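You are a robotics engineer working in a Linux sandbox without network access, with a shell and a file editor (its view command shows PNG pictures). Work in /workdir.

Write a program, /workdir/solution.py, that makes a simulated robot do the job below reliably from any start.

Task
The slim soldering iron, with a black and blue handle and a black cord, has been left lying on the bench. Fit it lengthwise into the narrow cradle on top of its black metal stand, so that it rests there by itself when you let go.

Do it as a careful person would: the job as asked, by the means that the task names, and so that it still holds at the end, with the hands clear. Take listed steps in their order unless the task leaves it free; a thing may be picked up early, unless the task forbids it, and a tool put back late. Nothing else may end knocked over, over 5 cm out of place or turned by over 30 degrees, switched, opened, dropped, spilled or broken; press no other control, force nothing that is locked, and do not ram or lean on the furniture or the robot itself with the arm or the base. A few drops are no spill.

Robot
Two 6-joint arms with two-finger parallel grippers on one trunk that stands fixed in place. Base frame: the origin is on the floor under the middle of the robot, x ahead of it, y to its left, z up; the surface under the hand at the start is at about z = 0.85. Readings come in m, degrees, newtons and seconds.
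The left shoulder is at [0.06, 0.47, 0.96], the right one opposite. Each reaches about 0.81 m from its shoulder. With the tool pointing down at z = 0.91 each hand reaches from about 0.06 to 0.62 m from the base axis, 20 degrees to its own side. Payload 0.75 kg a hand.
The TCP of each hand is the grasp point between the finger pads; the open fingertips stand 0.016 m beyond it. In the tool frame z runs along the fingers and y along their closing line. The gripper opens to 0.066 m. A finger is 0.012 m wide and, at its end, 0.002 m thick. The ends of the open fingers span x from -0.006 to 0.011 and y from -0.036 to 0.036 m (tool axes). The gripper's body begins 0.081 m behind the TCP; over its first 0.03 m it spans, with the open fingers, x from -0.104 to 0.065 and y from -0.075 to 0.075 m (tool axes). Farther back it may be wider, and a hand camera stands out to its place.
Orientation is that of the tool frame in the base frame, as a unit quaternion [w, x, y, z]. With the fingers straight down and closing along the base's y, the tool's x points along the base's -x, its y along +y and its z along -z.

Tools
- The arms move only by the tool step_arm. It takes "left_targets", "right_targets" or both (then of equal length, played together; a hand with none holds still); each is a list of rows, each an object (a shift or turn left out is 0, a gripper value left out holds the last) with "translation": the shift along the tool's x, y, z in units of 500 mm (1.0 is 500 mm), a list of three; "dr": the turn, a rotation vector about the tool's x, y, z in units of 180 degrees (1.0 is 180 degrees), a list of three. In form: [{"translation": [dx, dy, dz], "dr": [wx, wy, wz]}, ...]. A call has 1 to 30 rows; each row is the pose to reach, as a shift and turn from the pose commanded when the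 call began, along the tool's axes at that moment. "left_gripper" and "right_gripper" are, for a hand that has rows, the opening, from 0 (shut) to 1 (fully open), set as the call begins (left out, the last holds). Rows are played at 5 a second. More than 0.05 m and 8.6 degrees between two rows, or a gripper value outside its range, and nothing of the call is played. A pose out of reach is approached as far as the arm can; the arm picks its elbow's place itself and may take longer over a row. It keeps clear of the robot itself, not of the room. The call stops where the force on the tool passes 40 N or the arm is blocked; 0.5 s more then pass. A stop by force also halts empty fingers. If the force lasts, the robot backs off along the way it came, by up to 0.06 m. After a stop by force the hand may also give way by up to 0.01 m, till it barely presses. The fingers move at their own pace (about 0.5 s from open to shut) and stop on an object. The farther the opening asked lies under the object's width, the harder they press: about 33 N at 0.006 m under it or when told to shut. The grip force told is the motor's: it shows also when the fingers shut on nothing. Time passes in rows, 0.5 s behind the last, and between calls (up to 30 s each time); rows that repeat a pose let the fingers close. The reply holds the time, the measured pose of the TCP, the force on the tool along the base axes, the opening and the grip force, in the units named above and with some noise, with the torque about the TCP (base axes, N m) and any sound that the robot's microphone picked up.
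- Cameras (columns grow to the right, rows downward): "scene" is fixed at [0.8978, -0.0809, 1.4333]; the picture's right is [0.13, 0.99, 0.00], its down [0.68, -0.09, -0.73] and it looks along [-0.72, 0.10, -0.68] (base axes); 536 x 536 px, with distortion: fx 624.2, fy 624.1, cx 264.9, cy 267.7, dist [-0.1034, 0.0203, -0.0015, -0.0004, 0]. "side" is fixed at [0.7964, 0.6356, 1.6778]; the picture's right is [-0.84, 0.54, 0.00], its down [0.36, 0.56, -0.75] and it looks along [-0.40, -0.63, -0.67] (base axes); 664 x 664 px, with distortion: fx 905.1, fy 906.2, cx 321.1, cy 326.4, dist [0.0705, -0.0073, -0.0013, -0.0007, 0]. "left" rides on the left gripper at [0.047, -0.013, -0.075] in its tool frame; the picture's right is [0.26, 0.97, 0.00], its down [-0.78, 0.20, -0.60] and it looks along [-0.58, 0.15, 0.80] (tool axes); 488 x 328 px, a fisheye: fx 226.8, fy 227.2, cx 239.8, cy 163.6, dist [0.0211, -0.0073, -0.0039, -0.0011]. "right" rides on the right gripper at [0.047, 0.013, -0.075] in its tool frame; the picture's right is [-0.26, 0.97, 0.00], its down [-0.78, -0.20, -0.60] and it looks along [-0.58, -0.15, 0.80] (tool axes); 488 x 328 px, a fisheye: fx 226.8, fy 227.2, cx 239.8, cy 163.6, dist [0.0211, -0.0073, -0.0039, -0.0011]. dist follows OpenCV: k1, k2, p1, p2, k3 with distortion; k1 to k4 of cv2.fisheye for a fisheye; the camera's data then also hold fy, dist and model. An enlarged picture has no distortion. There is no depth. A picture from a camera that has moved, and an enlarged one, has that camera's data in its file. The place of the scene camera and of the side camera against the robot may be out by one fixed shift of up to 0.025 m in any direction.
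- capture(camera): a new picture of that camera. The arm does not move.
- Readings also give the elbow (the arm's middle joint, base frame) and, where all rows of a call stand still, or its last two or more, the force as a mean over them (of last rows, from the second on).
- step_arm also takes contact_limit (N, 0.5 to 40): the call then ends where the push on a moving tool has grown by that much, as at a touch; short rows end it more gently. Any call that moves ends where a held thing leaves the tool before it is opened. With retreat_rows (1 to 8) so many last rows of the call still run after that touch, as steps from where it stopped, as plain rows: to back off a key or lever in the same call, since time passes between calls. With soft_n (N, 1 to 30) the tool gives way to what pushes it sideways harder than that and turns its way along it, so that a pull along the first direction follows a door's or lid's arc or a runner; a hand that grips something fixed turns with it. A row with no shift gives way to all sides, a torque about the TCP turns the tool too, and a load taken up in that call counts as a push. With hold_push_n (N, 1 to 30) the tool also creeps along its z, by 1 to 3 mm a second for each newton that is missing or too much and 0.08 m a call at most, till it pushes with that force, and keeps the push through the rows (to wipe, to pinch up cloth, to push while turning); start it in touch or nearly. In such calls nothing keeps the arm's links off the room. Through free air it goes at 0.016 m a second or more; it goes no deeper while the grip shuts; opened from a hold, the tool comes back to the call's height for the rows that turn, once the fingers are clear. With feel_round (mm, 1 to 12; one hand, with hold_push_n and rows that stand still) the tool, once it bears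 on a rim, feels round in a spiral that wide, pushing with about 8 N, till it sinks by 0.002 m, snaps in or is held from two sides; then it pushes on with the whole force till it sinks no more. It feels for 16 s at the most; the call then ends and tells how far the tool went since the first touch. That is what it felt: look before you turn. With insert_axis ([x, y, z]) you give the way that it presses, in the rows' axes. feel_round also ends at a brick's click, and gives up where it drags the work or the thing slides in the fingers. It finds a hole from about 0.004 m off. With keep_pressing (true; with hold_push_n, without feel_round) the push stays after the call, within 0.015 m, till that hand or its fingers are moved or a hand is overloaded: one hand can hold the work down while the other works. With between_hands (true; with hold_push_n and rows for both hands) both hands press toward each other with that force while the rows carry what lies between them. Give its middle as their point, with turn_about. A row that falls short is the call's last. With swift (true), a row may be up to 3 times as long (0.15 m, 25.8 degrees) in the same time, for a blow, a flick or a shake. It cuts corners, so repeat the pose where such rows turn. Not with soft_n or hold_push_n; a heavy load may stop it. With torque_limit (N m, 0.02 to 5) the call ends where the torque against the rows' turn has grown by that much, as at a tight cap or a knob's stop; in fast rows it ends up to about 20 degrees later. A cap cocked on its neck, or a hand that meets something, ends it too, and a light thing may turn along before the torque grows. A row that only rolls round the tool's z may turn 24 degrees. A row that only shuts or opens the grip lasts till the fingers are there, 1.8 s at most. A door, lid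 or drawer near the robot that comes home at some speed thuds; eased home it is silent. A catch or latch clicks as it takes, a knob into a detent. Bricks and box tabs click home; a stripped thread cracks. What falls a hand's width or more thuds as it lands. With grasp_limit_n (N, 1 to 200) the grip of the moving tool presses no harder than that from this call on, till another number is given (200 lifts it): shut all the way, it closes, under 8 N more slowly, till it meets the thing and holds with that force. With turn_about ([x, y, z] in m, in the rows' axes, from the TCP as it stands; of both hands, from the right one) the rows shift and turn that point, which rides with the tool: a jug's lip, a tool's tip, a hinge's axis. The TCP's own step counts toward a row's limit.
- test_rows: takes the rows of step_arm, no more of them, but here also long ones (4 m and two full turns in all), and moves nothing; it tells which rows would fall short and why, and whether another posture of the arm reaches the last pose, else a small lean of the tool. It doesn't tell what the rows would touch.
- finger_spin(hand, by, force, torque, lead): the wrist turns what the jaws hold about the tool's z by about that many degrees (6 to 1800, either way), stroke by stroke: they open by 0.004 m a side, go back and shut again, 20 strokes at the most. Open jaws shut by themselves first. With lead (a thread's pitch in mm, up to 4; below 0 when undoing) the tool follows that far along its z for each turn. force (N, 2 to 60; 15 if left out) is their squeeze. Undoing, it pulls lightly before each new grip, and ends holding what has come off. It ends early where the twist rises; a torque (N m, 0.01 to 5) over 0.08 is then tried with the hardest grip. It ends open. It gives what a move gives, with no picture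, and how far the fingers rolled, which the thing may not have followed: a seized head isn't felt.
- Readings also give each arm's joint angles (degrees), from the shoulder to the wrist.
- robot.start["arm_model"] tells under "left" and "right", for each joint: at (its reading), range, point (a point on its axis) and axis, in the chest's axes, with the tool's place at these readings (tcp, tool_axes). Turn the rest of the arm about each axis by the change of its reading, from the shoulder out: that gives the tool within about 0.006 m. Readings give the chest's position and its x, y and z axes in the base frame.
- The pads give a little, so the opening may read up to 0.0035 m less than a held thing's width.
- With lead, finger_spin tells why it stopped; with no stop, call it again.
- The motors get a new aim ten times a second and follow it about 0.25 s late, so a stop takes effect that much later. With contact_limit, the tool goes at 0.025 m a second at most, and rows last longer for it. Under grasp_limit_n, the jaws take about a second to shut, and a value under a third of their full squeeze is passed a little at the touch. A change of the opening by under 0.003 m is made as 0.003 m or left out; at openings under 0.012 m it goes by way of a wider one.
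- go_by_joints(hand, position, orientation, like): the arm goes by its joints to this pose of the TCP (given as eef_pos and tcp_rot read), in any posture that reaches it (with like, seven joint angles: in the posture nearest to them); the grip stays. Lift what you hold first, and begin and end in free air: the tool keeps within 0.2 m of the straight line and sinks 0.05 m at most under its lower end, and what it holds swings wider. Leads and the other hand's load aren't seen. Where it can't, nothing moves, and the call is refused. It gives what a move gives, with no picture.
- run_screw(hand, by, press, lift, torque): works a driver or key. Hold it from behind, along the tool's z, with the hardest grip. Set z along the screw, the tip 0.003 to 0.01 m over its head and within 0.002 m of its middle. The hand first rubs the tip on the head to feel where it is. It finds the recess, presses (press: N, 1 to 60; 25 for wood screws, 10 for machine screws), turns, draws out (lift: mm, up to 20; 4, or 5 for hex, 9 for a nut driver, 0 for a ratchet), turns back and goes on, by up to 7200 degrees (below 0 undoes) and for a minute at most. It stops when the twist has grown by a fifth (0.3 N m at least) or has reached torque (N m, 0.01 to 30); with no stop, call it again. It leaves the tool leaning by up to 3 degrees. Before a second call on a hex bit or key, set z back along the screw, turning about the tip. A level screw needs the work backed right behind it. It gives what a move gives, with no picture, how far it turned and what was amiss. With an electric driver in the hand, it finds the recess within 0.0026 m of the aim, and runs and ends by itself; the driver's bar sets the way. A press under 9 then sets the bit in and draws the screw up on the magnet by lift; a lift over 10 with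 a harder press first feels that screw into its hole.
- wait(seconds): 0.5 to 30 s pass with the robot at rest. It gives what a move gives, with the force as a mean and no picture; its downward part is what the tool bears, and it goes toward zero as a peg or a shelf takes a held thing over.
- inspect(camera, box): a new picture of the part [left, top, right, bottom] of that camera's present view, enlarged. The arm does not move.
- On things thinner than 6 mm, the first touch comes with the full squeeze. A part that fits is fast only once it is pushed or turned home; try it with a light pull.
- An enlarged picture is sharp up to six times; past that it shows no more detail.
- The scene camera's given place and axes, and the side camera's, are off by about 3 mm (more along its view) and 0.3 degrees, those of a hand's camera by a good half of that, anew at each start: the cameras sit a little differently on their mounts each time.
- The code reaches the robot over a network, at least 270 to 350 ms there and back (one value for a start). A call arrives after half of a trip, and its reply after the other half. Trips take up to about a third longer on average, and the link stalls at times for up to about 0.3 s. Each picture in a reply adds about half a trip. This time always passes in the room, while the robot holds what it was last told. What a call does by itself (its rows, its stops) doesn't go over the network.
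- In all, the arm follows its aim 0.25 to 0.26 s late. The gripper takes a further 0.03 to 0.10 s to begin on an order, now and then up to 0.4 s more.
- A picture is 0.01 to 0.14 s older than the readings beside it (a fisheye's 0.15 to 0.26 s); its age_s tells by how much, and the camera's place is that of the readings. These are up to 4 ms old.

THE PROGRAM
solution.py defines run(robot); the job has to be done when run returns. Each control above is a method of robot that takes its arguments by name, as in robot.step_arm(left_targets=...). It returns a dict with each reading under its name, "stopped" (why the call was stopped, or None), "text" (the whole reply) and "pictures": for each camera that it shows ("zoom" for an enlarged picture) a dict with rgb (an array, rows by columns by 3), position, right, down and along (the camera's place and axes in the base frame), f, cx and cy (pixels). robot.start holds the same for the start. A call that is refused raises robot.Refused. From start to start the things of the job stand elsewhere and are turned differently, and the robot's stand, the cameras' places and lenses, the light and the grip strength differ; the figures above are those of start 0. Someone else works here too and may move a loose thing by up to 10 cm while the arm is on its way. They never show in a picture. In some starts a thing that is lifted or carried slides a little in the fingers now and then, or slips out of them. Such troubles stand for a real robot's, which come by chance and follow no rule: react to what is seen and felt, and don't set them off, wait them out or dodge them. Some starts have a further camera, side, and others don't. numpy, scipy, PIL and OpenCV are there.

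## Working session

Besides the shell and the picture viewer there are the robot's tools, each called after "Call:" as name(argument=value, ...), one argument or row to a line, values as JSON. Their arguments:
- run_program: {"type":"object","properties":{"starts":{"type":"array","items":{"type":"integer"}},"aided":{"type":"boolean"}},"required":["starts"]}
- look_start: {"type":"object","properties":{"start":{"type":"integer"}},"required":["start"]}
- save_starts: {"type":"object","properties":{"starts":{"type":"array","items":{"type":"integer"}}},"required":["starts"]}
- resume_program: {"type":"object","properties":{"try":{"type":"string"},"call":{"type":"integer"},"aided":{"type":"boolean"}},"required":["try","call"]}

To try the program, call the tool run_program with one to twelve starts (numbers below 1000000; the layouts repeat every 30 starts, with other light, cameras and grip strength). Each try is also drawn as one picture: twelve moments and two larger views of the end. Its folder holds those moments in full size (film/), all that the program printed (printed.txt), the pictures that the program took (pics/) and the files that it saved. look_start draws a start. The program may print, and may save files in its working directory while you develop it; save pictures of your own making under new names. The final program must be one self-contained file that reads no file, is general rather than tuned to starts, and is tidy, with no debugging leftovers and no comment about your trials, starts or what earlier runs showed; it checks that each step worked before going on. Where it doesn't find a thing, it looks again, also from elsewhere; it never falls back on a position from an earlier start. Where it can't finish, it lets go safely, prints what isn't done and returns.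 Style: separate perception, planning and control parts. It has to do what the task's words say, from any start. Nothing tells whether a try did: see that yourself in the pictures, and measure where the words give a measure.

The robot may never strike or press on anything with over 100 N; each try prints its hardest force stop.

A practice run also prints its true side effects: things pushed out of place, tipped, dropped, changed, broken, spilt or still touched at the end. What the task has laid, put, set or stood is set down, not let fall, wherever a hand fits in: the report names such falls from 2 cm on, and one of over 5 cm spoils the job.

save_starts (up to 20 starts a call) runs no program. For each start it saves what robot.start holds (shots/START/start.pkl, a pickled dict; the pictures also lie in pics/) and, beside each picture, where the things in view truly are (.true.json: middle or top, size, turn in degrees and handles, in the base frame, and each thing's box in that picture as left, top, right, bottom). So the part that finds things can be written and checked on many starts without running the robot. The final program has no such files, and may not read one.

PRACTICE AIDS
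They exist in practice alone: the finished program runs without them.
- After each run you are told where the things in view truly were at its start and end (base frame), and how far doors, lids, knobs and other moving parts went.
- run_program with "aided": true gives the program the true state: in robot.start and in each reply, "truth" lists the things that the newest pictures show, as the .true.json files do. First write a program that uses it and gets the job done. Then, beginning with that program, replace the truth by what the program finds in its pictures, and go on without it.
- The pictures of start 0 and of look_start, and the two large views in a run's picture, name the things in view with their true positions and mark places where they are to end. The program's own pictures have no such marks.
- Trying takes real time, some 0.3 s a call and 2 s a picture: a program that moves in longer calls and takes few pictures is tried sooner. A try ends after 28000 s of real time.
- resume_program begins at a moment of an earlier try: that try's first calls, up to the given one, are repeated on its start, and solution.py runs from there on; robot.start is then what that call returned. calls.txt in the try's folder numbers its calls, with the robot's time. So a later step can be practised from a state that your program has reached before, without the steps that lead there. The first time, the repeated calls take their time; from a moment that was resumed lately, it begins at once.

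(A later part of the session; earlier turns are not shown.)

```bash
cd /workdir && sed -i '/arm.set_opening(17 \* MM)/d' src/d_control.py && diff src/d_control.py src_v2/d_control.py; cat src/a_head.py src/c_planning.py
```

```text
"""Lay the soldering iron in the cradle of its stand.

Perception fits 3-D outlines of the iron and the stand to all cameras at once, which also
tells how far each camera and each hand truly is from its reading.  Planning picks the hand
and its lean.  Control picks the iron up, guides it into the forks by sight and checks the result.
Lengths are in metres and angles in radians unless a name says otherwise.
"""
import collections
import contextlib
import itertools

import cv2
import numpy as np
from scipy.spatial import ConvexHull
from scipy.spatial.transform import Rotation

MM = 0.001
DEG = np.pi / 180
UP = np.array([0.0, 0.0, 1.0])
BENCH_Z = 0.85
FINGERS_DOWN = np.diag([-1.0, 1.0, -1.0])
HANDS = ("right", "left")
FIXED_CAMERAS = ("scene", "side")


# ======================================================================================
# Geometry and the shapes of the things
# ======================================================================================

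def unit(v):
    return v / np.maximum(np.linalg.norm(v, axis=-1, keepdims=True), 1e-12)


def turn(vector):
    return Rotation.from_rotvec(vector).as_matrix()


def turn_of(matrix):
    return Rotation.from_matrix(matrix).as_rotvec()


def pose(rotation, position):
    result = np.eye(4)
    result[:3, :3], result[:3, 3] = rotation, position
    return result


def flat_pose(x, y, z, yaw):
    return pose(turn(UP * yaw), [x, y, z])


def pitched(angle):
    """A turn about y, which lowers the x axis."""
    return pose(turn([0, angle, 0]), [0, 0, 0])


def apply(frame, points):
    return np.asarray(points, float) @ frame[:3, :3].T + frame[:3, 3]


def nudged(frame, step):
    """The frame shifted by step[:3] and turned about its own origin by step[3:] (base axes)."""
    return pose(turn(step[3:]) @ frame[:3, :3], frame[:3, 3] + step[:3])


def step_between(start, end):
    return np.r_[end[:3, 3] - start[:3, 3], turn_of(end[:3, :3] @ start[:3, :3].T)]


def shifted(frame, shift):
    return pose(frame[:3, :3], frame[:3, 3] + shift)


def apart(frame, other):
    return np.linalg.norm(frame[:3, 3] - other[:3, 3])


def heading(frame):
    return np.arctan2(frame[1, 0], frame[0, 0])


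def axis_frame(frame, like=UP):
    """The frame, rolled about its x so that z comes closest to a given direction."""
    x = frame[:3, 0]
    y = unit(np.cross(like, x))
    return pose(np.column_stack([x, y, np.cross(x, y)]), frame[:3, 3])


def wrap(angle):
    return (angle + np.pi) % (2 * np.pi) - np.pi


BENCH, DARK, BLUE, STEEL, ROBOT = range(5)


class Solid:
    """A convex piece of one material, given by its corners in millimetres."""

    def __init__(self, corners, material):
        self.corners = np.array(corners, float) * MM
        self.planes = np.unique(ConvexHull(self.corners).equations.round(7), axis=0)
        self.material = material

    def hit(self, eye, rays):
        """Distance along each ray to the solid (inf for a miss) and the normal there."""
        rate = rays @ self.planes[:, :3].T
        reach = -(self.planes[:, :3] @ eye + self.planes[:, 3]) / np.where(rate == 0, 1e-12, rate)
        entries = np.where(rate < 0, reach, -np.inf)
        enter, leave = entries.max(1), np.where(rate < 0, np.inf, reach).min(1)
        return np.where((enter < leave) & (enter > 0), enter, np.inf), self.planes[entries.argmax(1), :3]

    def clearance(self, points):
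        return (points @ self.planes[:, :3].T + self.planes[:, 3]).max(-1)


def box(xs, ys, zs):
    return list(itertools.product(xs, ys, zs))


def along_lines(lines, spacing):
    """Evenly spaced points and their tangents on polylines given in millimetres."""
    points, tangents = [], []
    for line in lines:
        line = np.array(line, float)
        for a, b in zip(line[:-1], line[1:]):
            count = max(1, int(np.linalg.norm(b - a) / spacing))
            points.append(a + np.outer((np.arange(count) + 0.5) / count, b - a))
            tangents.append(np.tile(unit(b - a), (count, 1)))
    return np.vstack(points) * MM, np.vstack(tangents)


class Stand:
    """Origin on the bench midway between the two forks, x toward the steel tip guard."""
    FORK_X = 22 * MM
    FORK_TOP = 52.6 * MM
    AXIS_HEIGHT = 43.3 * MM         # of an iron that lies in both notches
    HOOKED = -4 * MM                # where along them it lies with its collar against the front fork
    MIDDLE = np.array([30, 0, 20]) * MM
    RADIUS = 0.085

    def __init__(self):
        foot, shoulder, top = self._rim(0, 0.8), self._rim(0, 10.3), self._rim(1.5, 11.8)
        self.solids = [Solid(foot + shoulder + top, DARK)]
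        lines = [foot + foot[:1], shoulder + shoulder[:1], top + top[:1]]
        for x, notch, floor in ((22, 7.0, 37.8), (-22, 8.8, 36.0)):
            xs = (x - 2.9, x + 2.9)
            self.solids.append(Solid(box(xs, (-15.7, 15.7), (11.8, floor)), DARK))
            self.solids += [Solid(box(xs, (s * notch, s * 15.7), (floor - 1, 52.6)), DARK) for s in (-1, 1)]
            face = [(-15.7, 11.8), (-15.7, 52.6), (-notch, 52.6), (-notch, floor),
                    (notch, floor), (notch, 52.6), (15.7, 52.6), (15.7, 11.8)]
            lines += [[(side, y, z) for y, z in face + face[:1]] for side in xs]
            lines += [[(side, y, z) for side in xs] for y, z in face]
        guard_x, guard_z = (48.3, 101.9), (34.7, 51.0)
        self.solids += [Solid(corners, STEEL) for corners in (
            box(guard_x, (-12.5, 12.5), (34.7, 35.7)), box((100.9, 101.9), (-12.5, 12.5), guard_z),
            box(guard_x, (-12.5, -11.5), guard_z), box(guard_x, (11.5, 12.5), guard_z),
            box((36.3, 68.5), (-18, 18), (11.8, 13.2)), box((56, 65), (-5, 5), (13.2, 34.7)))]
        plan = [(48.3, -12.5), (101.9, -12.5), (101.9, 12.5), (48.3, 12.5)]
        lines += [[(x, y, 51.0) for x, y in plan], [(x, y, 34.7) for x, y in plan + plan[:1]]]
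        lines += [[(x, y, z) for z in guard_z] for x, y in plan]
        lines.append([(68.5, -18, 13.2), (36.3, -18, 13.2), (36.3, 18, 13.2), (68.5, 18, 13.2)])
        self.points, self.tangents = along_lines(lines, 1.8)

    @staticmethod
    def _rim(inset, z):
        centres = ((60, 26.6), (-32.2, 26.6), (-32.2, -26.6), (60, -26.6))
        return [(x + (8.9 - inset) * np.cos(a), y + (8.9 - inset) * np.sin(a), z)
                for quarter, (x, y) in enumerate(centres) for a in (90 * quarter + np.arange(0, 91, 30)) * DEG]

    def edges(self, eye):
        return self.points, self.tangents


class Iron:
    """A body of revolution: origin on the axis where the cradle's middle belongs, x toward the tip."""
    TAIL, TIP = -65 * MM, 97 * MM
    LYING_HEIGHT = 8.5 * MM
    MIDDLE = np.array([16, 0, 0]) * MM
    RADIUS = 0.09
    PIECES = ((DARK, ((-65, 3.5), (-51, 4.9))),
              (DARK, ((-51, 4.9), (-47, 7.2), (-41, 7.4), (-8.5, 7.1))),
              (BLUE, ((-8.5, 7.1), (2, 5.8))),
              (BLUE, ((2, 5.8), (29.3, 5.6))),
              (DARK, ((29.3, 5.6), (32, 8.5), (34.3, 8.5), (35, 7))),
              (DARK, ((35, 4.8), (43.3, 4.8))),
              (STEEL, ((43.3, 3.1), (77.5, 3.1), (79, 2))),
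              (STEEL, ((79, 1.9), (86, 1.9), (97, 0.5))))
    RINGS = ((-8.5, 7.1), (29.3, 5.6), (32, 8.5), (34.3, 8.5), (43.3, 4.8), (43.3, 3.1), (79, 2))

    def __init__(self):
        around = np.arange(20) * 18 * DEG
        self.solids = [Solid([(x, r * np.cos(a), r * np.sin(a)) for x, r in profile for a in around], material)
                       for material, profile in self.PIECES]
        self.profile, self.slopes = along_lines([profile for _, profile in self.PIECES], 1.2)
        rings = []
        for x, r in self.RINGS:
            rings.append([(x, r * np.cos(a), r * np.sin(a)) for a in np.linspace(0, 2 * np.pi, int(4 * r) + 2)])
        self.ring_points, self.ring_tangents = along_lines(rings, 2.0)

    def edges(self, eye):
        """The rings, and the two lines where sight from the eye grazes the body."""
        x, r = self.profile.T
        graze = (r + self.slopes[:, 1] / self.slopes[:, 0] * (eye[0] - x)) / np.hypot(eye[1], eye[2])
        seen = np.abs(graze) < 0.95
        points, tangents = [self.ring_points], [self.ring_tangents]
        for side in (-1, 1):
            angle = np.arctan2(eye[2], eye[1]) + side * np.arccos(graze[seen])
            outward = np.c_[np.cos(angle), np.sin(angle)]
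            points.append(np.c_[x[seen], r[seen, None] * outward])
            tangents.append(np.c_[self.slopes[seen, 0], self.slopes[seen, 1:] * outward])
        return np.vstack(points), np.vstack(tangents)


FINGERTIP = 16 * MM                 # beyond the TCP
HAND_BOXES = (((-22, 22), (-75, 75), (-81, -115)), ((-104, -22), (-24, 24), (-100, -145)),
              ((38, 65), (-24, 24), (-77, -105)), ((-40, 40), (-40, 40), (-115, -230)))


def gripper_solids(opening):
    """A rough hull of the hand in its tool frame; the four pieces of the fingers come first."""
    half = opening / MM / 2
    pieces = (box((-6.5, 7), (0, 2.5), (16.5,)) + box((-22, 22), (3, 22), (-46,)) + box((-15, 15), (3, 22), (-81,)),
              box((-22, 23), (9, 31), (-41, -62)) + box((-18, 18), (9, 31), (-81,)))
    solids = [Solid([(x, side * (half + y), z) for x, y, z in piece], ROBOT) for piece in pieces for side in (-1, 1)]
    return solids + [Solid(box(*sides), ROBOT) for sides in HAND_BOXES]


SHAPES = {"stand": Stand(), "iron": Iron()}
IRON_AXIS = np.outer(np.linspace(Iron.TAIL, Iron.TIP, 15), [1, 0, 0])
STAND_BLOCKS = np.array([[[-41, -36, 0], [69, 36, 12]], [[-25, -16, 0], [-19, 16, 53]],
                         [[19, -16, 0], [25, 16, 53]], [[48, -13, 0], [102, 13, 51]]]) * MM


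def cradle_frame(stand, along=0.0):
    """The frame of an iron that lies in the cradle."""
    return shifted(stand, stand[:3, 0] * along + UP * Stand.AXIS_HEIGHT)


def seat_errors(iron, seat):
    """Where the iron's axis lies against its seat: along, and (sideways, up) at the front and the rear fork."""
    local = np.linalg.inv(seat) @ iron
    if local[0, 0] < 0.5:
        return np.inf, np.full((2, 2), np.inf)
    return local[0, 3], np.array([(local[:3, 3] + local[:3, 0] * (x - local[0, 3]) / local[0, 0])[1:]
                                  for x in (Stand.FORK_X, -Stand.FORK_X)])


def is_seated(iron, stand, front_play, rear_play):
    """Whether the iron lies in both notches, no more than the given plays above their floors."""
    along, forks = seat_errors(iron, cradle_frame(stand))
    return (abs(along) < 7 * MM and np.abs(forks[:, 0]).max() < 3.5 * MM
            and np.all(np.abs(forks[:, 1]) < [front_play, rear_play]))


def gap_to_stand(points, stand):
    """Distance from points to the blocks that enclose the stand's base, its forks and its guard."""
    local = (points - stand[:3, 3]) @ stand[:3, :3]
    return np.sqrt(np.min([((local - np.clip(local, low, high)) ** 2).sum(-1) for low, high in STAND_BLOCKS], 0))


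# ======================================================================================
# Planning
# ======================================================================================

class Kinematics:
    """Reach and wrist roll of an arm with a shoulder, an elbow and a ball wrist."""

    def __init__(self, start, hand):
        model = start["arm_model"][hand]
        points, axes = np.array(model["point"]), np.array(model["axis"])
        self.movable = axes.any(1)
        self.joints = list(itertools.compress(zip(np.array(model["at"]) * DEG, points, unit(axes)), self.movable))
        self.ranges = np.array(model["range"])[self.movable] * DEG
        self.tool_at_rest = pose(Rotation.from_matrix(np.transpose(model["tool_axes"])).as_matrix(), model["tcp"])
        shoulder, elbow, wrist = points[1], points[3], points[5]
        self.shoulder = np.array(start["chest position"]) + shoulder @ np.array(start["chest axes"])
        self.upper, self.fore = np.linalg.norm(elbow - shoulder), np.linalg.norm(wrist - elbow)
        self.tool = np.linalg.norm(model["tcp"] - wrist)

    def posture(self, tools):
        """For tool frames: the elbow's bend (0 when stretched or out of reach), the wrist's bend and its roll."""
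        line = tools[..., :3, 3] - self.tool * tools[..., :3, 2] - self.shoulder
        cosine = ((line ** 2).sum(-1) - self.upper ** 2 - self.fore ** 2) / (2 * self.upper * self.fore)
        bend = np.arccos(np.clip(cosine, -1, 1))
        slope = np.arcsin(unit(line)[..., 2]) - np.arctan2(self.upper * np.sin(bend), self.fore + self.upper * np.cos(bend))
        forearm = unit(line * [1, 1, 0]) * np.cos(slope)[..., None] + UP * np.sin(slope)[..., None]
        x, y, z = np.moveaxis(np.einsum("...i,...ij->...j", forearm, tools[..., :3, :3]), -1, 0)
        return bend, np.arccos(np.clip(z, -1, 1)), np.arctan2(y, -x)

    def within_reach(self, tool):
        """The tool frame, drawn toward the shoulder on the level if the elbow would be all but stretched."""
        line = tool[:3, 3] - self.tool * tool[:3, 2] - self.shoulder
        longest = (self.upper + self.fore) * np.cos(5 * DEG)
        excess = np.linalg.norm(line[:2]) - np.sqrt(max(longest ** 2 - line[2] ** 2, 0))
        return shifted(tool, -max(excess, 0) * unit(line * [1, 1, 0]))

    def allows(self, angles):
        return np.abs(angles - np.clip(angles, *self.ranges.T)).max() < 1.5 * DEG

    def forward(self, angles):
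        """The tool's frame at these joint angles, and its shift and turn for a turn of each joint."""
        chain, axes, points = np.eye(4), [], []
        for angle, (rest, point, axis) in zip(angles, self.joints):
            axes.append(chain[:3, :3] @ axis)
            points.append(apply(chain, point))
            spin = turn(axis * (angle - rest))
            chain = chain @ pose(spin, point - spin @ point)
        tool = chain @ self.tool_at_rest
        return tool, np.c_[np.cross(axes, tool[:3, 3] - points), axes].T

    def solve(self, angles, step, free):
        """Angles that move the tool by step with the free joints alone, and the part of step that is left."""
        weights = np.repeat([1 / MM, 0.5 / DEG], 3)
        goal = nudged(self.forward(angles)[0], step)
        for _ in range(4):
            tool, jacobian = self.forward(angles)
            rows = jacobian * weights[:, None] * free
            angles = angles + np.linalg.solve(rows.T @ rows + 10 * np.eye(6), rows.T @ (step_between(tool, goal) * weights))
        return angles, step_between(self.forward(angles)[0], goal)

    def bearing(self, point):
        return np.arctan2(point[1] - self.shoulder[1], point[0] - self.shoulder[0])


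FACINGS = np.array([1, -1])                     # hand camera toward the tip, toward the cord
PITCHES = np.arange(-40, 41, 4) * DEG           # positive: the fingers slant toward the cord
ROLLS = np.arange(-35, 36, 5) * DEG             # about the iron's axis
NEAR_OPENING = 28 * MM                          # of the fingers while they stand beside the iron
HAND_POINTS = np.vstack([box(*(np.linspace(*side, 2 + np.ptp(side) // 20) for side in (xs, ys)), zs[:1])
                         for xs, ys, zs in HAND_BOXES[:3]]) * MM
FINGER_POINTS = np.array([(x * (6 + 0.27 * back), y * out, 16 - back) for back in (0, 7, 14, 21, 30, 42, 60)
                          for x in (-1, 0, 1) for y in (-1, 1) for out in (7, 16.5 + 0.31 * back)]) * MM


def shortfall(value, enough, scale):
    return (np.maximum(enough - value, 0) / scale) ** 2


def cradle_station(pitch):
    """Where on the iron's axis to pinch so that fingers of that slant fit between the forks."""
    return 2.5 * MM - 12 * MM * np.tan(pitch)


def grasp_frames(facing, pitch, roll, station, depth):
    """Tool frames in the iron's frame, with the fingertips depth beyond its axis; the arguments broadcast."""
    facing, pitch, roll, station, depth = np.broadcast_arrays(facing, pitch, roll, station, depth)
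    angles = np.stack([roll, np.pi + pitch, np.where(facing > 0, np.pi, 0.0)], -1)
    frames = np.tile(np.eye(4), (*pitch.shape, 1, 1))
    frames[..., :3, :3] = Rotation.from_euler("XYZ", angles.reshape(-1, 3)).as_matrix().reshape(*pitch.shape, 3, 3)
    frames[..., :3, 3] = frames[..., :3, 2] * (depth - FINGERTIP)[..., None]
    frames[..., 0, 3] += station
    return frames


def bench_depth(pitch, roll):
    """How far beyond the axis of a lying iron the shut fingertips get before one meets the bench."""
    room = Iron.LYING_HEIGHT - 8 * MM * np.abs(np.sin(roll)) - 5 * MM * np.abs(np.sin(pitch)) * np.cos(roll)
    return room / (np.cos(pitch) * np.cos(roll))


def above_bench(tool):
    """The tool frame, raised if need be till the shut fingertips just meet the bench."""
    tips = apply(tool, np.array(box((-6, 8), (-9, 9), (FINGERTIP / MM,))) * MM)
    return shifted(tool, max(0.0, BENCH_Z - tips[:, 2].min()) * UP)


def all_grasps(stations):
    """Grasps by facing, pitch and roll; stations holds the place on the axis for each pitch."""
    pitches = PITCHES[:, None]
    return grasp_frames(FACINGS[:, None, None], pitches, ROLLS, stations[:, None], bench_depth(pitches, ROLLS))


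def cord_safe_turn(start, end):
    """The turn between two headings of the iron that never swings its cord toward the robot."""
    return wrap(heading(end) + np.pi) - wrap(heading(start) + np.pi)


class Site:
    """The iron at one place, and how awkward each of some grasps (last index: roll) is there."""

    def __init__(self, iron, stand, grasps):
        self.iron, self.tools = iron, axis_frame(iron) @ grasps
        self.raised = iron[2, 3] > BENCH_Z + 25 * MM
        body, fingers = (points @ np.swapaxes(self.tools[..., :3, :3], -1, -2) + self.tools[..., None, :3, 3]
                         for points in (HAND_POINTS, FINGER_POINTS))
        body_room = np.minimum(gap_to_stand(body, stand), body[..., 2] - BENCH_Z - 15 * MM).min(-1)
        finger_room = gap_to_stand(fingers, stand).min(-1)
        cost = shortfall(body_room, 22 * MM, 12 * MM) + shortfall(finger_room, 9 * MM, 4.5 * MM)
        cost += (ROLLS / ((30 if self.raised else 16) * DEG)) ** 2
        self.cost = np.where((body_room > 5 * MM) & (finger_room > 1.5 * MM), cost, np.inf)

    def postures(self, arm, margin=1.0):
        """The cost of each grasp for that arm, and the roll of its last joint; margin 0 allows the very limits."""
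        tools = self.tools.copy()
        tools[..., :3, :3] = turn(-arm.error[3:]) @ tools[..., :3, :3]
        tools[..., :3, 3] += UP * (25 if self.raised else 12) * MM - arm.error[:3]
        bend, wrist_bend, wrist = arm.kinematics.posture(tools)
        usable = bend > (5 + margin * (29 if self.raised else 12)) * DEG
        usable &= wrist_bend < arm.kinematics.ranges[4, 1] - (2 + margin * 6) * DEG
        usable &= np.abs(wrist) < arm.kinematics.ranges[5, 1] - (3 + margin * 8) * DEG
        return np.where(usable, self.cost + shortfall(bend, 46 * DEG, 17 * DEG), np.inf), wrist


def wrist_allows(arm, start, end, start_wrist, end_wrist):
    """Whether the last joint stays in its range while the iron goes from one frame to the other."""
    swing = arm.kinematics.bearing(end[:3, 3]) - arm.kinematics.bearing(start[:3, 3])
    return np.abs(start_wrist + swing - cord_safe_turn(start, end) - end_wrist) < np.pi


class Move:
    """One hand takes the iron with a grasp and puts it at goal, or into the cradle if goal is None."""

    def __init__(self, arm, start, end):
        costs, wrists, rolls = [], [], []
        for site in (start, end):
            cost, wrist = site.postures(arm)
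            rolls.append(cost.argmin(-1))
            costs.append(cost.min(-1))
            wrists.append(np.take_along_axis(wrist, rolls[-1][..., None], -1)[..., 0])
        cost = sum(costs) + (PITCHES / (45 * DEG)) ** 2 + (FACINGS[:, None] < 0) * (1.0 if end.raised else 0.2)
        cost[~wrist_allows(arm, start.iron, end.iron, *wrists)] = np.inf
        best = np.unravel_index(cost.argmin(), cost.shape)
        self.arm, self.cost, self.goal = arm, cost[best], None if end.raised else end.iron
        self.grasp = np.linalg.inv(axis_frame(start.iron)) @ start.tools[best][rolls[0][best]]
        self.kind = (arm.hand, self.goal is None)


def parking_spots(stand, is_bare):
    """Frames for the iron on bare bench near the stand, from where its cord runs off clear of the stand."""
    footprint = np.vstack([IRON_AXIS + [0, y, 0] for y in (-0.02, 0, 0.02)])
    cord_run = np.outer(np.linspace(0, 0.2, 11), [1, 0, 0])
    for dx, dy, yaw in itertools.product(np.arange(-0.06, 0.13, 0.03), np.arange(-0.03, 0.19, 0.035),
                                         np.arange(135, 316, 22.5) * DEG):
        spot = flat_pose(stand[0, 3] + dx, stand[1, 3] + dy, BENCH_Z + Iron.LYING_HEIGHT, yaw)
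        points, cord = apply(spot, footprint), apply(spot, [Iron.TAIL - 0.03, 0, 0]) + cord_run
        if (cord[0, 0] > stand[0, 3] - 0.05 and is_bare(points).mean() > 0.97
                and gap_to_stand(np.vstack([points, cord]), stand).min() > 20 * MM):
            yield spot


def plan_move(arms, iron, stand, is_bare, attempts):
    """The next move: straight into the cradle, or first to a spot from where that goes better.

    attempts counts the moves of each kind made so far; what has not done the job gets dearer.
    """
    crowded = gap_to_stand(apply(iron, IRON_AXIS), stand).min() < 30 * MM
    cradle_grasps = [all_grasps(cradle_station(PITCHES) + shift * MM) for shift in ((0, -4, 4) if crowded else (0,))]
    seats = [Site(cradle_frame(stand, 0.75 * Stand.HOOKED), stand, grasps) for grasps in cradle_grasps]
    moves = [Move(arm, Site(iron, stand, grasps), seat) for grasps, seat in zip(cradle_grasps, seats) for arm in arms]
    options = [(move.cost + attempts[move.kind], move) for move in moves]
    if min(cost for cost, _ in options) > 2.0:
        carry_grasps = [all_grasps(np.full(len(PITCHES), x * MM)) for x in ((-22, -40, -4, 14) if crowded else (-22,))]
        starts = [Site(iron, stand, grasps) for grasps in carry_grasps]
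        for spot in parking_spots(stand, is_bare):
            parked = Site(spot, stand, cradle_grasps[0])
            after = {arm: Move(arm, parked, seats[0]).cost for arm in arms}
            detour = 1.0 + np.linalg.norm(spot[:3, 3] - iron[:3, 3]) / 0.4 + abs(cord_safe_turn(iron, spot)) / 10
            for arm in arms:
                rest = detour + min(cost + (second is arm) for second, cost in after.items())
                if rest < min(cost for cost, _ in options):
                    moves = [Move(arm, start, Site(spot, stand, grasps)) for start, grasps in zip(starts, carry_grasps)]
                    options += [(0.5 * move.cost + rest + attempts[move.kind], move) for move in moves]
    cost, move = min(options, key=lambda option: option[0])
    return move if np.isfinite(cost) else None


def plan_release(arm, goals, stand):
    """The best of the goals for the held iron and the tool frame that puts it there, or None if none will do."""
    iron, wrist_now = arm.frame @ arm.held, arm.kinematics.posture(arm.reading)[2]
    grasp = np.linalg.inv(axis_frame(arm.held, -UP))
    grasps = np.array([pose(turn([roll, 0, 0]), [0, 0, 0]) @ grasp for roll in ROLLS])
    best = (np.inf, None)
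    for goal, extra in goals:
        site = Site(goal, stand, grasps)
        cost, wrist = site.postures(arm, margin=0)
        cost = np.where(wrist_allows(arm, iron, goal, wrist_now, wrist), cost + extra, np.inf)
        if cost.min() < best[0]:
            best = (cost.min(), (goal, site.tools[cost.argmin()]))
    return best[1]


def cradle_goals(stand):
    """The seat where the collar keeps the cord from pulling the iron out, and dearer ones with other finger room."""
    return [(cradle_frame(stand, Stand.HOOKED + ahead * MM), ahead / 1.5) for ahead in range(7)]


def plan_path(arm, end, stand):
    """Tool frames from where the hand is to end, high enough for hand and iron to clear bench and stand.

    Lean and roll change evenly, and the last joint stays inside its range.
    """
    start, down = arm.frame, np.diag([1.0, -1.0, -1.0])
    leans, spins = [], []
    for frame in (start, end):
        lean = Rotation.align_vectors([frame[:3, 2]], [-UP])[0]
        leans.append(lean.as_rotvec())
        spins.append(heading(lean.inv().as_matrix() @ frame[:3, :3]))
    wrists = [arm.kinematics.posture(frame)[2] for frame in (start, end)]
    rough = wrists[0] - wrists[1] + wrap(arm.kinematics.bearing(end[:3, 3]) - arm.kinematics.bearing(start[:3, 3]))
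    spin = rough + wrap(spins[1] - spins[0] - rough)
    points = np.vstack([HAND_POINTS, FINGER_POINTS] + ([] if arm.held is None else [apply(arm.held, IRON_AXIS)]))
    count = 1 + int(max(np.linalg.norm(end[:3, 3] - start[:3, 3]) / 0.01,
                        (abs(spin) + np.linalg.norm(leans[1] - leans[0])) / (3 * DEG)))
    shares = np.linspace(0, 1, count + 1)
    frames = [pose(turn(leans[0] + share * (leans[1] - leans[0])) @ turn(UP * (spins[0] + share * spin)) @ down,
                   start[:3, 3] + share * (end[:3, 3] - start[:3, 3])) for share in shares]
    rises = np.zeros(len(frames))
    for k, frame in enumerate(frames):
        placed = apply(frame, points)
        rises[k] = max(0.0, BENCH_Z + 62 * MM - placed[:, 2].min())
        while stand is not None and gap_to_stand(placed + UP * rises[k], stand).min() < 28 * MM:
            rises[k] += 2 * MM
    steps = np.abs(np.subtract.outer(np.arange(len(frames)), np.arange(len(frames))))
    rises = (rises - 6 * MM * steps).max(1)
    return [shifted(frame, UP * rise) for frame, rise in zip(frames, rises)] + [end]
```

```bash
cd /workdir && sed -n 1,330p src/b_perception.py
```

```text
# ======================================================================================
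# Perception
# ======================================================================================

def ramp(value, low, high):
    return np.clip((value - low) / (high - low), 0, 1)


def sample(image, pixels):
    pixels = pixels.astype(np.float32)
    return cv2.remap(image, pixels[..., 0], pixels[..., 1], cv2.INTER_LINEAR, borderMode=cv2.BORDER_REPLICATE)


class View:
    """One picture: its lens, its place on the body that carries it, and maps of the materials in it."""

    def __init__(self, camera, picture, carrier):
        self.camera, self.picture = camera, picture
        axes = np.column_stack([picture[name] for name in ("right", "down", "along")])
        self.mount = np.linalg.inv(carrier) @ pose(Rotation.from_matrix(axes).as_matrix(), picture["position"])
        self.height, self.width = picture["rgb"].shape[:2]
        colour = cv2.GaussianBlur(picture["rgb"].astype(np.float32), (0, 0), 0.8) + 8
        warmth = np.log(colour[..., 0] / colour[..., 2])
        green = np.log(colour[..., 1] / np.sqrt(colour[..., 0] * colour[..., 2]))
        light = colour.max(2)
        wood = (warmth > 0.35) & (warmth < 1.2) & (green > 0) & (green < 0.25) & (light > 90)
        wood_warmth, wood_light = 0.65, 185.0
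        if wood.mean() > 0.03:
            wood_warmth, wood_light = np.median(warmth[wood]), np.median(light[wood])
        warmth -= np.float32(np.clip(wood_warmth - 0.65, -0.15, 0.15))
        self.wood = wood
        self.tone = np.sqrt(colour / np.float32(wood_light))
        light /= np.float32(wood_light)
        dark = ramp(warmth * light, 0.27, 0.07) * ramp(warmth, -0.75, -0.3) * ramp(light, 0.95, 0.6)
        self.maps = {DARK: dark.astype(np.float32), BLUE: ramp(warmth, -0.25, -0.8).astype(np.float32)}

    def project(self, frame, points):
        """Pixels of base-frame points for the camera standing at frame."""
        lens = self.picture
        x, y, z = np.moveaxis((points - frame[:3, 3]) @ frame[:3, :3], -1, 0)
        if lens.get("model") == "fisheye":
            radius = np.maximum(np.hypot(x, y), 1e-9)
            angle = np.minimum(np.arctan2(radius, z), 1.5)
            scale = angle * np.polyval([*lens["dist"][::-1], 1], angle ** 2) / radius
            a, b = x * scale, y * scale
        else:
            a, b = x / np.maximum(z, 1e-3), y / np.maximum(z, 1e-3)
            if lens.get("dist") is not None:
                k1, k2, p1, p2, k3 = lens["dist"]
                square = np.minimum(a * a + b * b, 1.5)
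                scale = np.polyval([k3, k2, k1, 1], square)
                a, b = (a * scale + 2 * p1 * a * b + p2 * (square + 2 * a * a),
                        b * scale + 2 * p2 * a * b + p1 * (square + 2 * b * b))
        return np.stack([lens["f"] * a + lens["cx"], lens.get("fy", lens["f"]) * b + lens["cy"]], -1)

    def contains(self, pixels, margin=3):
        u, v = pixels[..., 0], pixels[..., 1]
        inside = (u > margin) & (v > margin) & (u < self.width - 1 - margin) & (v < self.height - 1 - margin)
        if self.picture.get("model") == "fisheye":
            inside &= np.hypot(u - self.picture["cx"], v - self.picture["cy"]) < self.picture["f"]
        return inside


def first_hits(eye, rays, bodies):
    """Distance, material and surface normal of what each ray meets first; bodies are (frame, solids)."""
    distance, material = np.full(len(rays), np.inf), np.full(len(rays), BENCH)
    normal = np.zeros((len(rays), 3))
    for frame, solids in bodies:
        local_eye, local_rays = (eye - frame[:3, 3]) @ frame[:3, :3], rays @ frame[:3, :3]
        for solid in solids:
            reach, face = solid.hit(local_eye, local_rays)
            nearer = reach < distance
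            distance[nearer], material[nearer] = reach[nearer], solid.material
            normal[nearer] = face[nearer] @ frame[:3, :3].T
    return distance, material, normal


class Outline:
    """The edge points of a thing that a view should show.

    Each normal points away from the blue or dark side; kind is that side's material, or STEEL
    for an edge that shows only as some change of tone.
    """

    def __init__(self, view, camera, shape, frame, bodies):
        eye = camera[:3, 3]
        points, tangents = shape.edges((eye - frame[:3, 3]) @ frame[:3, :3])
        points, tangents = apply(frame, points), tangents @ frame[:3, :3].T
        distance = np.linalg.norm(points - eye, axis=1)
        across = np.cross(unit(points - eye), tangents)
        broadside = np.linalg.norm(across, axis=1)
        across = unit(across)
        (far_a, a, face_a), (far_b, b, face_b) = (
            first_hits(eye, unit(points + side * 0.45 * MM * across - eye), bodies) for side in (-1, 1))
        keep = (broadside > 0.3) & (np.abs(np.minimum(far_a, far_b) - distance) * broadside < 3.2 * MM)
        keep &= (a != ROBOT) & (b != ROBOT)
        jump = np.abs(np.minimum(far_a, 9) - np.minimum(far_b, 9)) > 4 * MM
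        keep &= (a != b) | jump | ((face_a * face_b).sum(1) < 0.3)
        kind = np.where((a == BLUE) != (b == BLUE), BLUE, np.where((a == DARK) != (b == DARK), DARK, STEEL))
        across[(kind != STEEL) & (b == kind)] *= -1
        pixels = view.project(camera, points)
        keep &= view.contains(pixels)
        run = unit(view.project(camera, points + 0.1 * MM * tangents) - pixels)
        normals = np.c_[run[:, 1], -run[:, 0]]
        density = ((view.project(camera, points + 0.1 * MM * across) - pixels) * normals).sum(1) / (0.1 * MM)
        normals *= np.sign(density)[:, None]
        self.points, self.across, self.kind = points[keep], across[keep], kind[keep]
        self.pixels, self.normals, self.density = pixels[keep], normals[keep], np.abs(density[keep])


def step_maps(maps, valid, gap):
    """For each material and each of 16 directions: how clearly the material ends at a pixel."""
    result = {}
    for material, image in maps.items():
        image = cv2.GaussianBlur(image, (0, 0), gap / 2)
        size = image.shape[::-1]
        for index in range(8):
            dx, dy = gap * np.cos(index * np.pi / 8), gap * np.sin(index * np.pi / 8)
            step = (cv2.warpAffine(image, np.float32([[1, 0, dx], [0, 1, dy]]), size) -
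                    cv2.warpAffine(image, np.float32([[1, 0, -dx], [0, 1, -dy]]), size)) * valid
            result[material, index], result[material, index + 8] = np.clip(step, 0, 0.7), np.clip(-step, 0, 0.7)
    return result


def match_scores(steps, pixels, normals, kinds, size):
    """Mean step strength under an outline for each of its shifts (0 <= shift < size)."""
    total = np.zeros(size[::-1], np.float32)
    bins = np.round(np.arctan2(normals[:, 1], normals[:, 0]) / (np.pi / 8)).astype(int) % 16
    for (u, v), index, kind in zip(np.round(pixels).astype(int), bins, kinds):
        total += steps[kind, index][v:v + size[1], u:u + size[0]]
    return total / (0.7 * max(len(pixels), 1))


def robot_mask(view, camera, bodies):
    """1 where the picture is free of the hands, else 0."""
    mask = np.ones((view.height, view.width), np.float32)
    share = np.linspace(0, 1, 7)[:, None, None, None]
    for frame, solids in bodies:
        for solid in solids:
            if solid.material == ROBOT:
                corners = apply(frame, solid.corners)
                points = (corners[:, None] * share + corners[None] * (1 - share)).reshape(-1, 3)
                points = points[unit(points - camera[:3, 3]) @ camera[:3, 2] > 0.3]
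                if len(points) > 30:
                    hull = cv2.convexHull(np.clip(view.project(camera, points), -3000, 3000).astype(np.int32))
                    cv2.fillConvexPoly(mask, hull, 0)
    return cv2.erode(mask, np.ones((3, 3)))


def search_outline(view, outline, mask, reach, swing):
    """Slide, turn and scale an outline over the picture; gives its best score and offsets along the normals."""
    clear = np.flatnonzero(outline.kind != STEEL)
    if len(clear) < 25:
        return 0.0, None
    clear = clear[::max(1, len(clear) // 110)]
    cell = max(1.0, np.median(outline.density) * 0.8 * MM)
    span = int(reach * np.median(outline.density) / cell) + 2
    centre = outline.pixels[clear].mean(0)
    spread = (outline.pixels - centre) / cell
    half = int(1.15 * np.linalg.norm(spread[clear], axis=1).max()) + 2
    axis = np.arange(-half - span, half + span + 1) * cell
    grid = np.stack(np.meshgrid(axis, axis), -1) + centre
    maps = {kind: sample(cv2.GaussianBlur(image, (0, 0), cell / 2), grid) for kind, image in view.maps.items()}
    steps = step_maps(maps, sample(mask, grid) * view.contains(grid).astype(np.float32), 1.6)
    angles = np.linspace(-swing, swing, 2 * int(np.ceil(swing / (2 * DEG))) + 1)
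    scales = (0.88, 0.92, 0.96, 1, 1.04, 1.08, 1.13) if view.camera in HANDS else (0.98, 1, 1.02)
    best = (0.0, None)
    for angle, scale in itertools.product(angles, scales):
        spin = turn(UP * angle)[:2, :2]
        placed = scale * spread @ spin.T
        scores = match_scores(steps, placed[clear] + half, outline.normals[clear] @ spin.T,
                              outline.kind[clear], (2 * span + 1, 2 * span + 1))
        _, score, _, place = cv2.minMaxLoc(scores)
        if score > best[0]:
            moved = centre + (placed + np.array(place) - span) * cell - outline.pixels
            best = (score, (moved * outline.normals).sum(1))
    return best


def measure_edges(view, outline, reach):
    """Find each edge along its normal; gives the offsets in pixels and how clear each edge is (0 to 1)."""
    limit = np.maximum(reach * outline.density, 1.5)[:, None]
    count = int(2 * min(limit.max(), 20)) + 4
    offsets = np.arange(-count, count + 1) / 2
    line = outline.pixels[:, None] + offsets[:, None] * outline.normals[:, None]
    run = (outline.normals[:, ::-1] * [1, -1] * np.maximum(0.5 * MM * outline.density, 0.6)[:, None])[:, None]

    def profile(image):
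        return sum(sample(image, line + k * run) for k in (-1, 0, 1)) / 3

    contrast = np.linalg.norm(np.gradient(profile(view.tone), axis=1), axis=2) * 2
    score = contrast.copy()
    clarity = ramp(contrast, 0.012, 0.07) * 0.5
    span = int(np.clip(1.5 * MM * np.median(outline.density), 4, 8))
    for kind, image in view.maps.items():
        rows = outline.kind == kind
        share = np.pad(profile(image)[rows], ((0, 0), (span, span)), mode="edge")
        drop = np.clip(share[:, :-2 * span] - share[:, 2 * span:], 0, 1)
        score[rows], clarity[rows] = np.sqrt(drop) * contrast[rows], ramp(drop, 0.05, 0.45)
    peak = np.zeros(score.shape, bool)
    peak[:, 1:-1] = (score[:, 1:-1] > score[:, :-2]) & (score[:, 1:-1] >= score[:, 2:])
    merit = peak * score * (1 - 0.6 * (offsets / limit) ** 2) * (np.abs(offsets) <= limit)
    rows, best = np.arange(len(score)), np.clip(merit.argmax(1), 1, 2 * count - 1)
    before, at, after = (score[rows, best + k] for k in (-1, 0, 1))
    fraction = np.clip(0.5 * (after - before) / np.maximum(2 * at - before - after, 1e-9), -0.5, 0.5)
    return offsets[best] + fraction / 2, clarity[rows, best] * (merit[rows, best] > 0)


class Prior:
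    """Where a frame is expected, in the base frame or a parent's.

    The deviations of shift and turn hold at the frame's origin along the parent's axes, or in the frame about.
    """

    def __init__(self, expected, shift, spin, parent=None, about=None):
        self.expected, self.parent = expected, parent
        self.about = pose(np.eye(3), expected[:3, 3]) if about is None else about
        self.deviation = np.r_[np.broadcast_to(shift, 3), np.broadcast_to(spin, 3)]


def carried(lever):
    """Turns the step of a frame into that of a frame fixed to it at the end of a lever."""
    matrix = np.eye(6)
    matrix[:3, 3:] = np.cross(lever, np.eye(3))
    return matrix


class Fit:
    """Joint estimate of the frames of things, hands and fixed cameras from the edges in some views.

    searches: (view, name of a thing, how far and by what angle it may be off).
    priors: name -> Prior, parents first.  openings: hand -> finger opening.
    """
    STAGES = (3.0 * MM, 2.2 * MM, 1.5 * MM, 1.0 * MM, 0.8 * MM, 0.8 * MM)
    SLACK = np.array([0.2 * MM, 0.2 * MM, 0.006, 0.12 * MM])   # a view's own bias: shift, size, edge width
    HELD_SLACK = SLACK * [1, 1, 6, 1]                          # little of a held thing shows to the hand
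    ENOUGH = 0.5                    # share of an outline that a view has to show to be used
    SURE = 1.0                      # quality from which a match is taken for the thing

    def __init__(self, searches, priors, openings):
        self.priors, self.frames = priors, {}
        for name, prior in priors.items():
            self.frames[name] = self.frames.get(prior.parent, np.eye(4)) @ prior.expected
        self.grippers = {hand: gripper_solids(opening) for hand, opening in openings.items()}
        self.support, self.detail = {}, {}
        rough = {}
        for view, name, reach, swing in searches:
            outline = self.outline(view, name)
            mask = robot_mask(view, self.camera(view), self.bodies(view))
            score, offsets = search_outline(view, outline, mask, reach, swing)
            if score > 0.3:
                rough[view, name] = (outline, offsets, (outline.kind != STEEL) / (3 * MM) ** 2)
        self.pairs = list(rough)
        start = self.frames
        while True:
            self.frames = start
            self.solve([rough[pair] for pair in self.pairs], 4, None)
            self.refine()
            worst = min(self.pairs, key=self.support.get, default=None)
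            if worst is None or self.support[worst] >= self.ENOUGH:
                break
            self.pairs.remove(worst)

    def camera(self, view):
        return self.frames[view.camera] @ view.mount

    def bodies(self, view):
        things = [(self.frames[name], SHAPES[name].solids) for name in SHAPES if name in self.frames]
        return things + [(self.frames[hand], solids[:4] if hand == view.camera else solids)
                         for hand, solids in self.grippers.items()]

    def outline(self, view, name):
        return Outline(view, self.camera(view), SHAPES[name], self.frames[name], self.bodies(view))

    def refine(self):
        for reach in self.STAGES:
            edges = []
            for view, name in self.pairs:
                outline = self.outline(view, name)
                offsets, clarity = measure_edges(view, outline, reach) if len(outline.kind) else np.zeros((2, 0))
                noise = np.hypot(0.25 * MM, 0.4 / outline.density)
                edges.append((outline, offsets, clarity / noise ** 2))
                close = (clarity > 0.3) & (np.abs(offsets) < np.maximum(0.6 * MM * outline.density, 1.0))
                clear = outline.kind != STEEL
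                self.support[view, name] = close[clear].sum() / max(clear.sum(), 30)
                self.detail[view, name] = close[~clear].sum() / max((~clear).sum(), 30)
            self.solve(edges, 4, reach / 3)

    def prior_equations(self, name, size):
        """Rows and gaps, in units of the deviations, that pull a frame to where it is expected."""
        prior, frame = self.priors[name], self.frames[name]
        parent = self.frames.get(prior.parent, np.eye(4))
        rows = np.zeros((6, size))
        rows[:, self.slots[name]] = np.eye(6)
        if prior.parent is not None:
            rows[:, self.slots[prior.parent]] = -carried(frame[:3, 3] - parent[:3, 3])
        lever = parent[:3, :3] @ (prior.about - prior.expected)[:3, 3]
        whiten = np.kron(np.eye(2), (parent @ prior.about)[:3, :3].T) @ carried(lever) / prior.deviation[:, None]
        return whiten @ rows, whiten @ step_between(frame, parent @ prior.expected)

    def solve(self, edges, rounds, scale):
        """Robust Gauss-Newton steps that move the frames so that the outlines meet the measured edges."""
        names = list(self.frames)
        self.slots = {name: slice(6 * k, 6 * k + 6) for k, name in enumerate(names)}
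        size = 6 * len(names) + 4 * len(edges)
        local = [apply(np.linalg.inv(self.frames[name]), edge[0].points) for (_, name), edge in zip(self.pairs, edges)]
        bias = np.zeros((len(edges), 4))
        for _ in range(rounds):
            matrix, vector = np.zeros((size, size)), np.zeros(size)
            for name in names:
                rows, gap = self.prior_equations(name, size)
                matrix += rows.T @ rows
                vector += rows.T @ gap
            for k, ((view, name), (outline, offsets, weight)) in enumerate(zip(self.pairs, edges)):
                own = slice(6 * len(names) + 4 * k, 6 * len(names) + 4 * k + 4)
                slack = self.HELD_SLACK if self.priors[name].parent == view.camera else self.SLACK
                matrix[own, own] += np.diag(1 / slack ** 2)
                vector[own] -= bias[k] / slack ** 2
                if len(offsets) == 0:
                    continue
                camera, points = self.camera(view), apply(self.frames[name], local[k])
                pixels = view.project(camera, points)
                moves = view.project(camera, points + 1e-5 * np.eye(3)[:, None]) - pixels
                slope = (moves * outline.normals).sum(2).T / (1e-5 * outline.density[:, None])
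                rows = np.zeros((len(points), size))
                for moved, sign in ((name, 1), (view.camera, -1)):
                    lever = points - self.frames[moved][:3, 3]
                    rows[:, self.slots[moved]] = sign * np.c_[slope, np.cross(lever, slope)]
```

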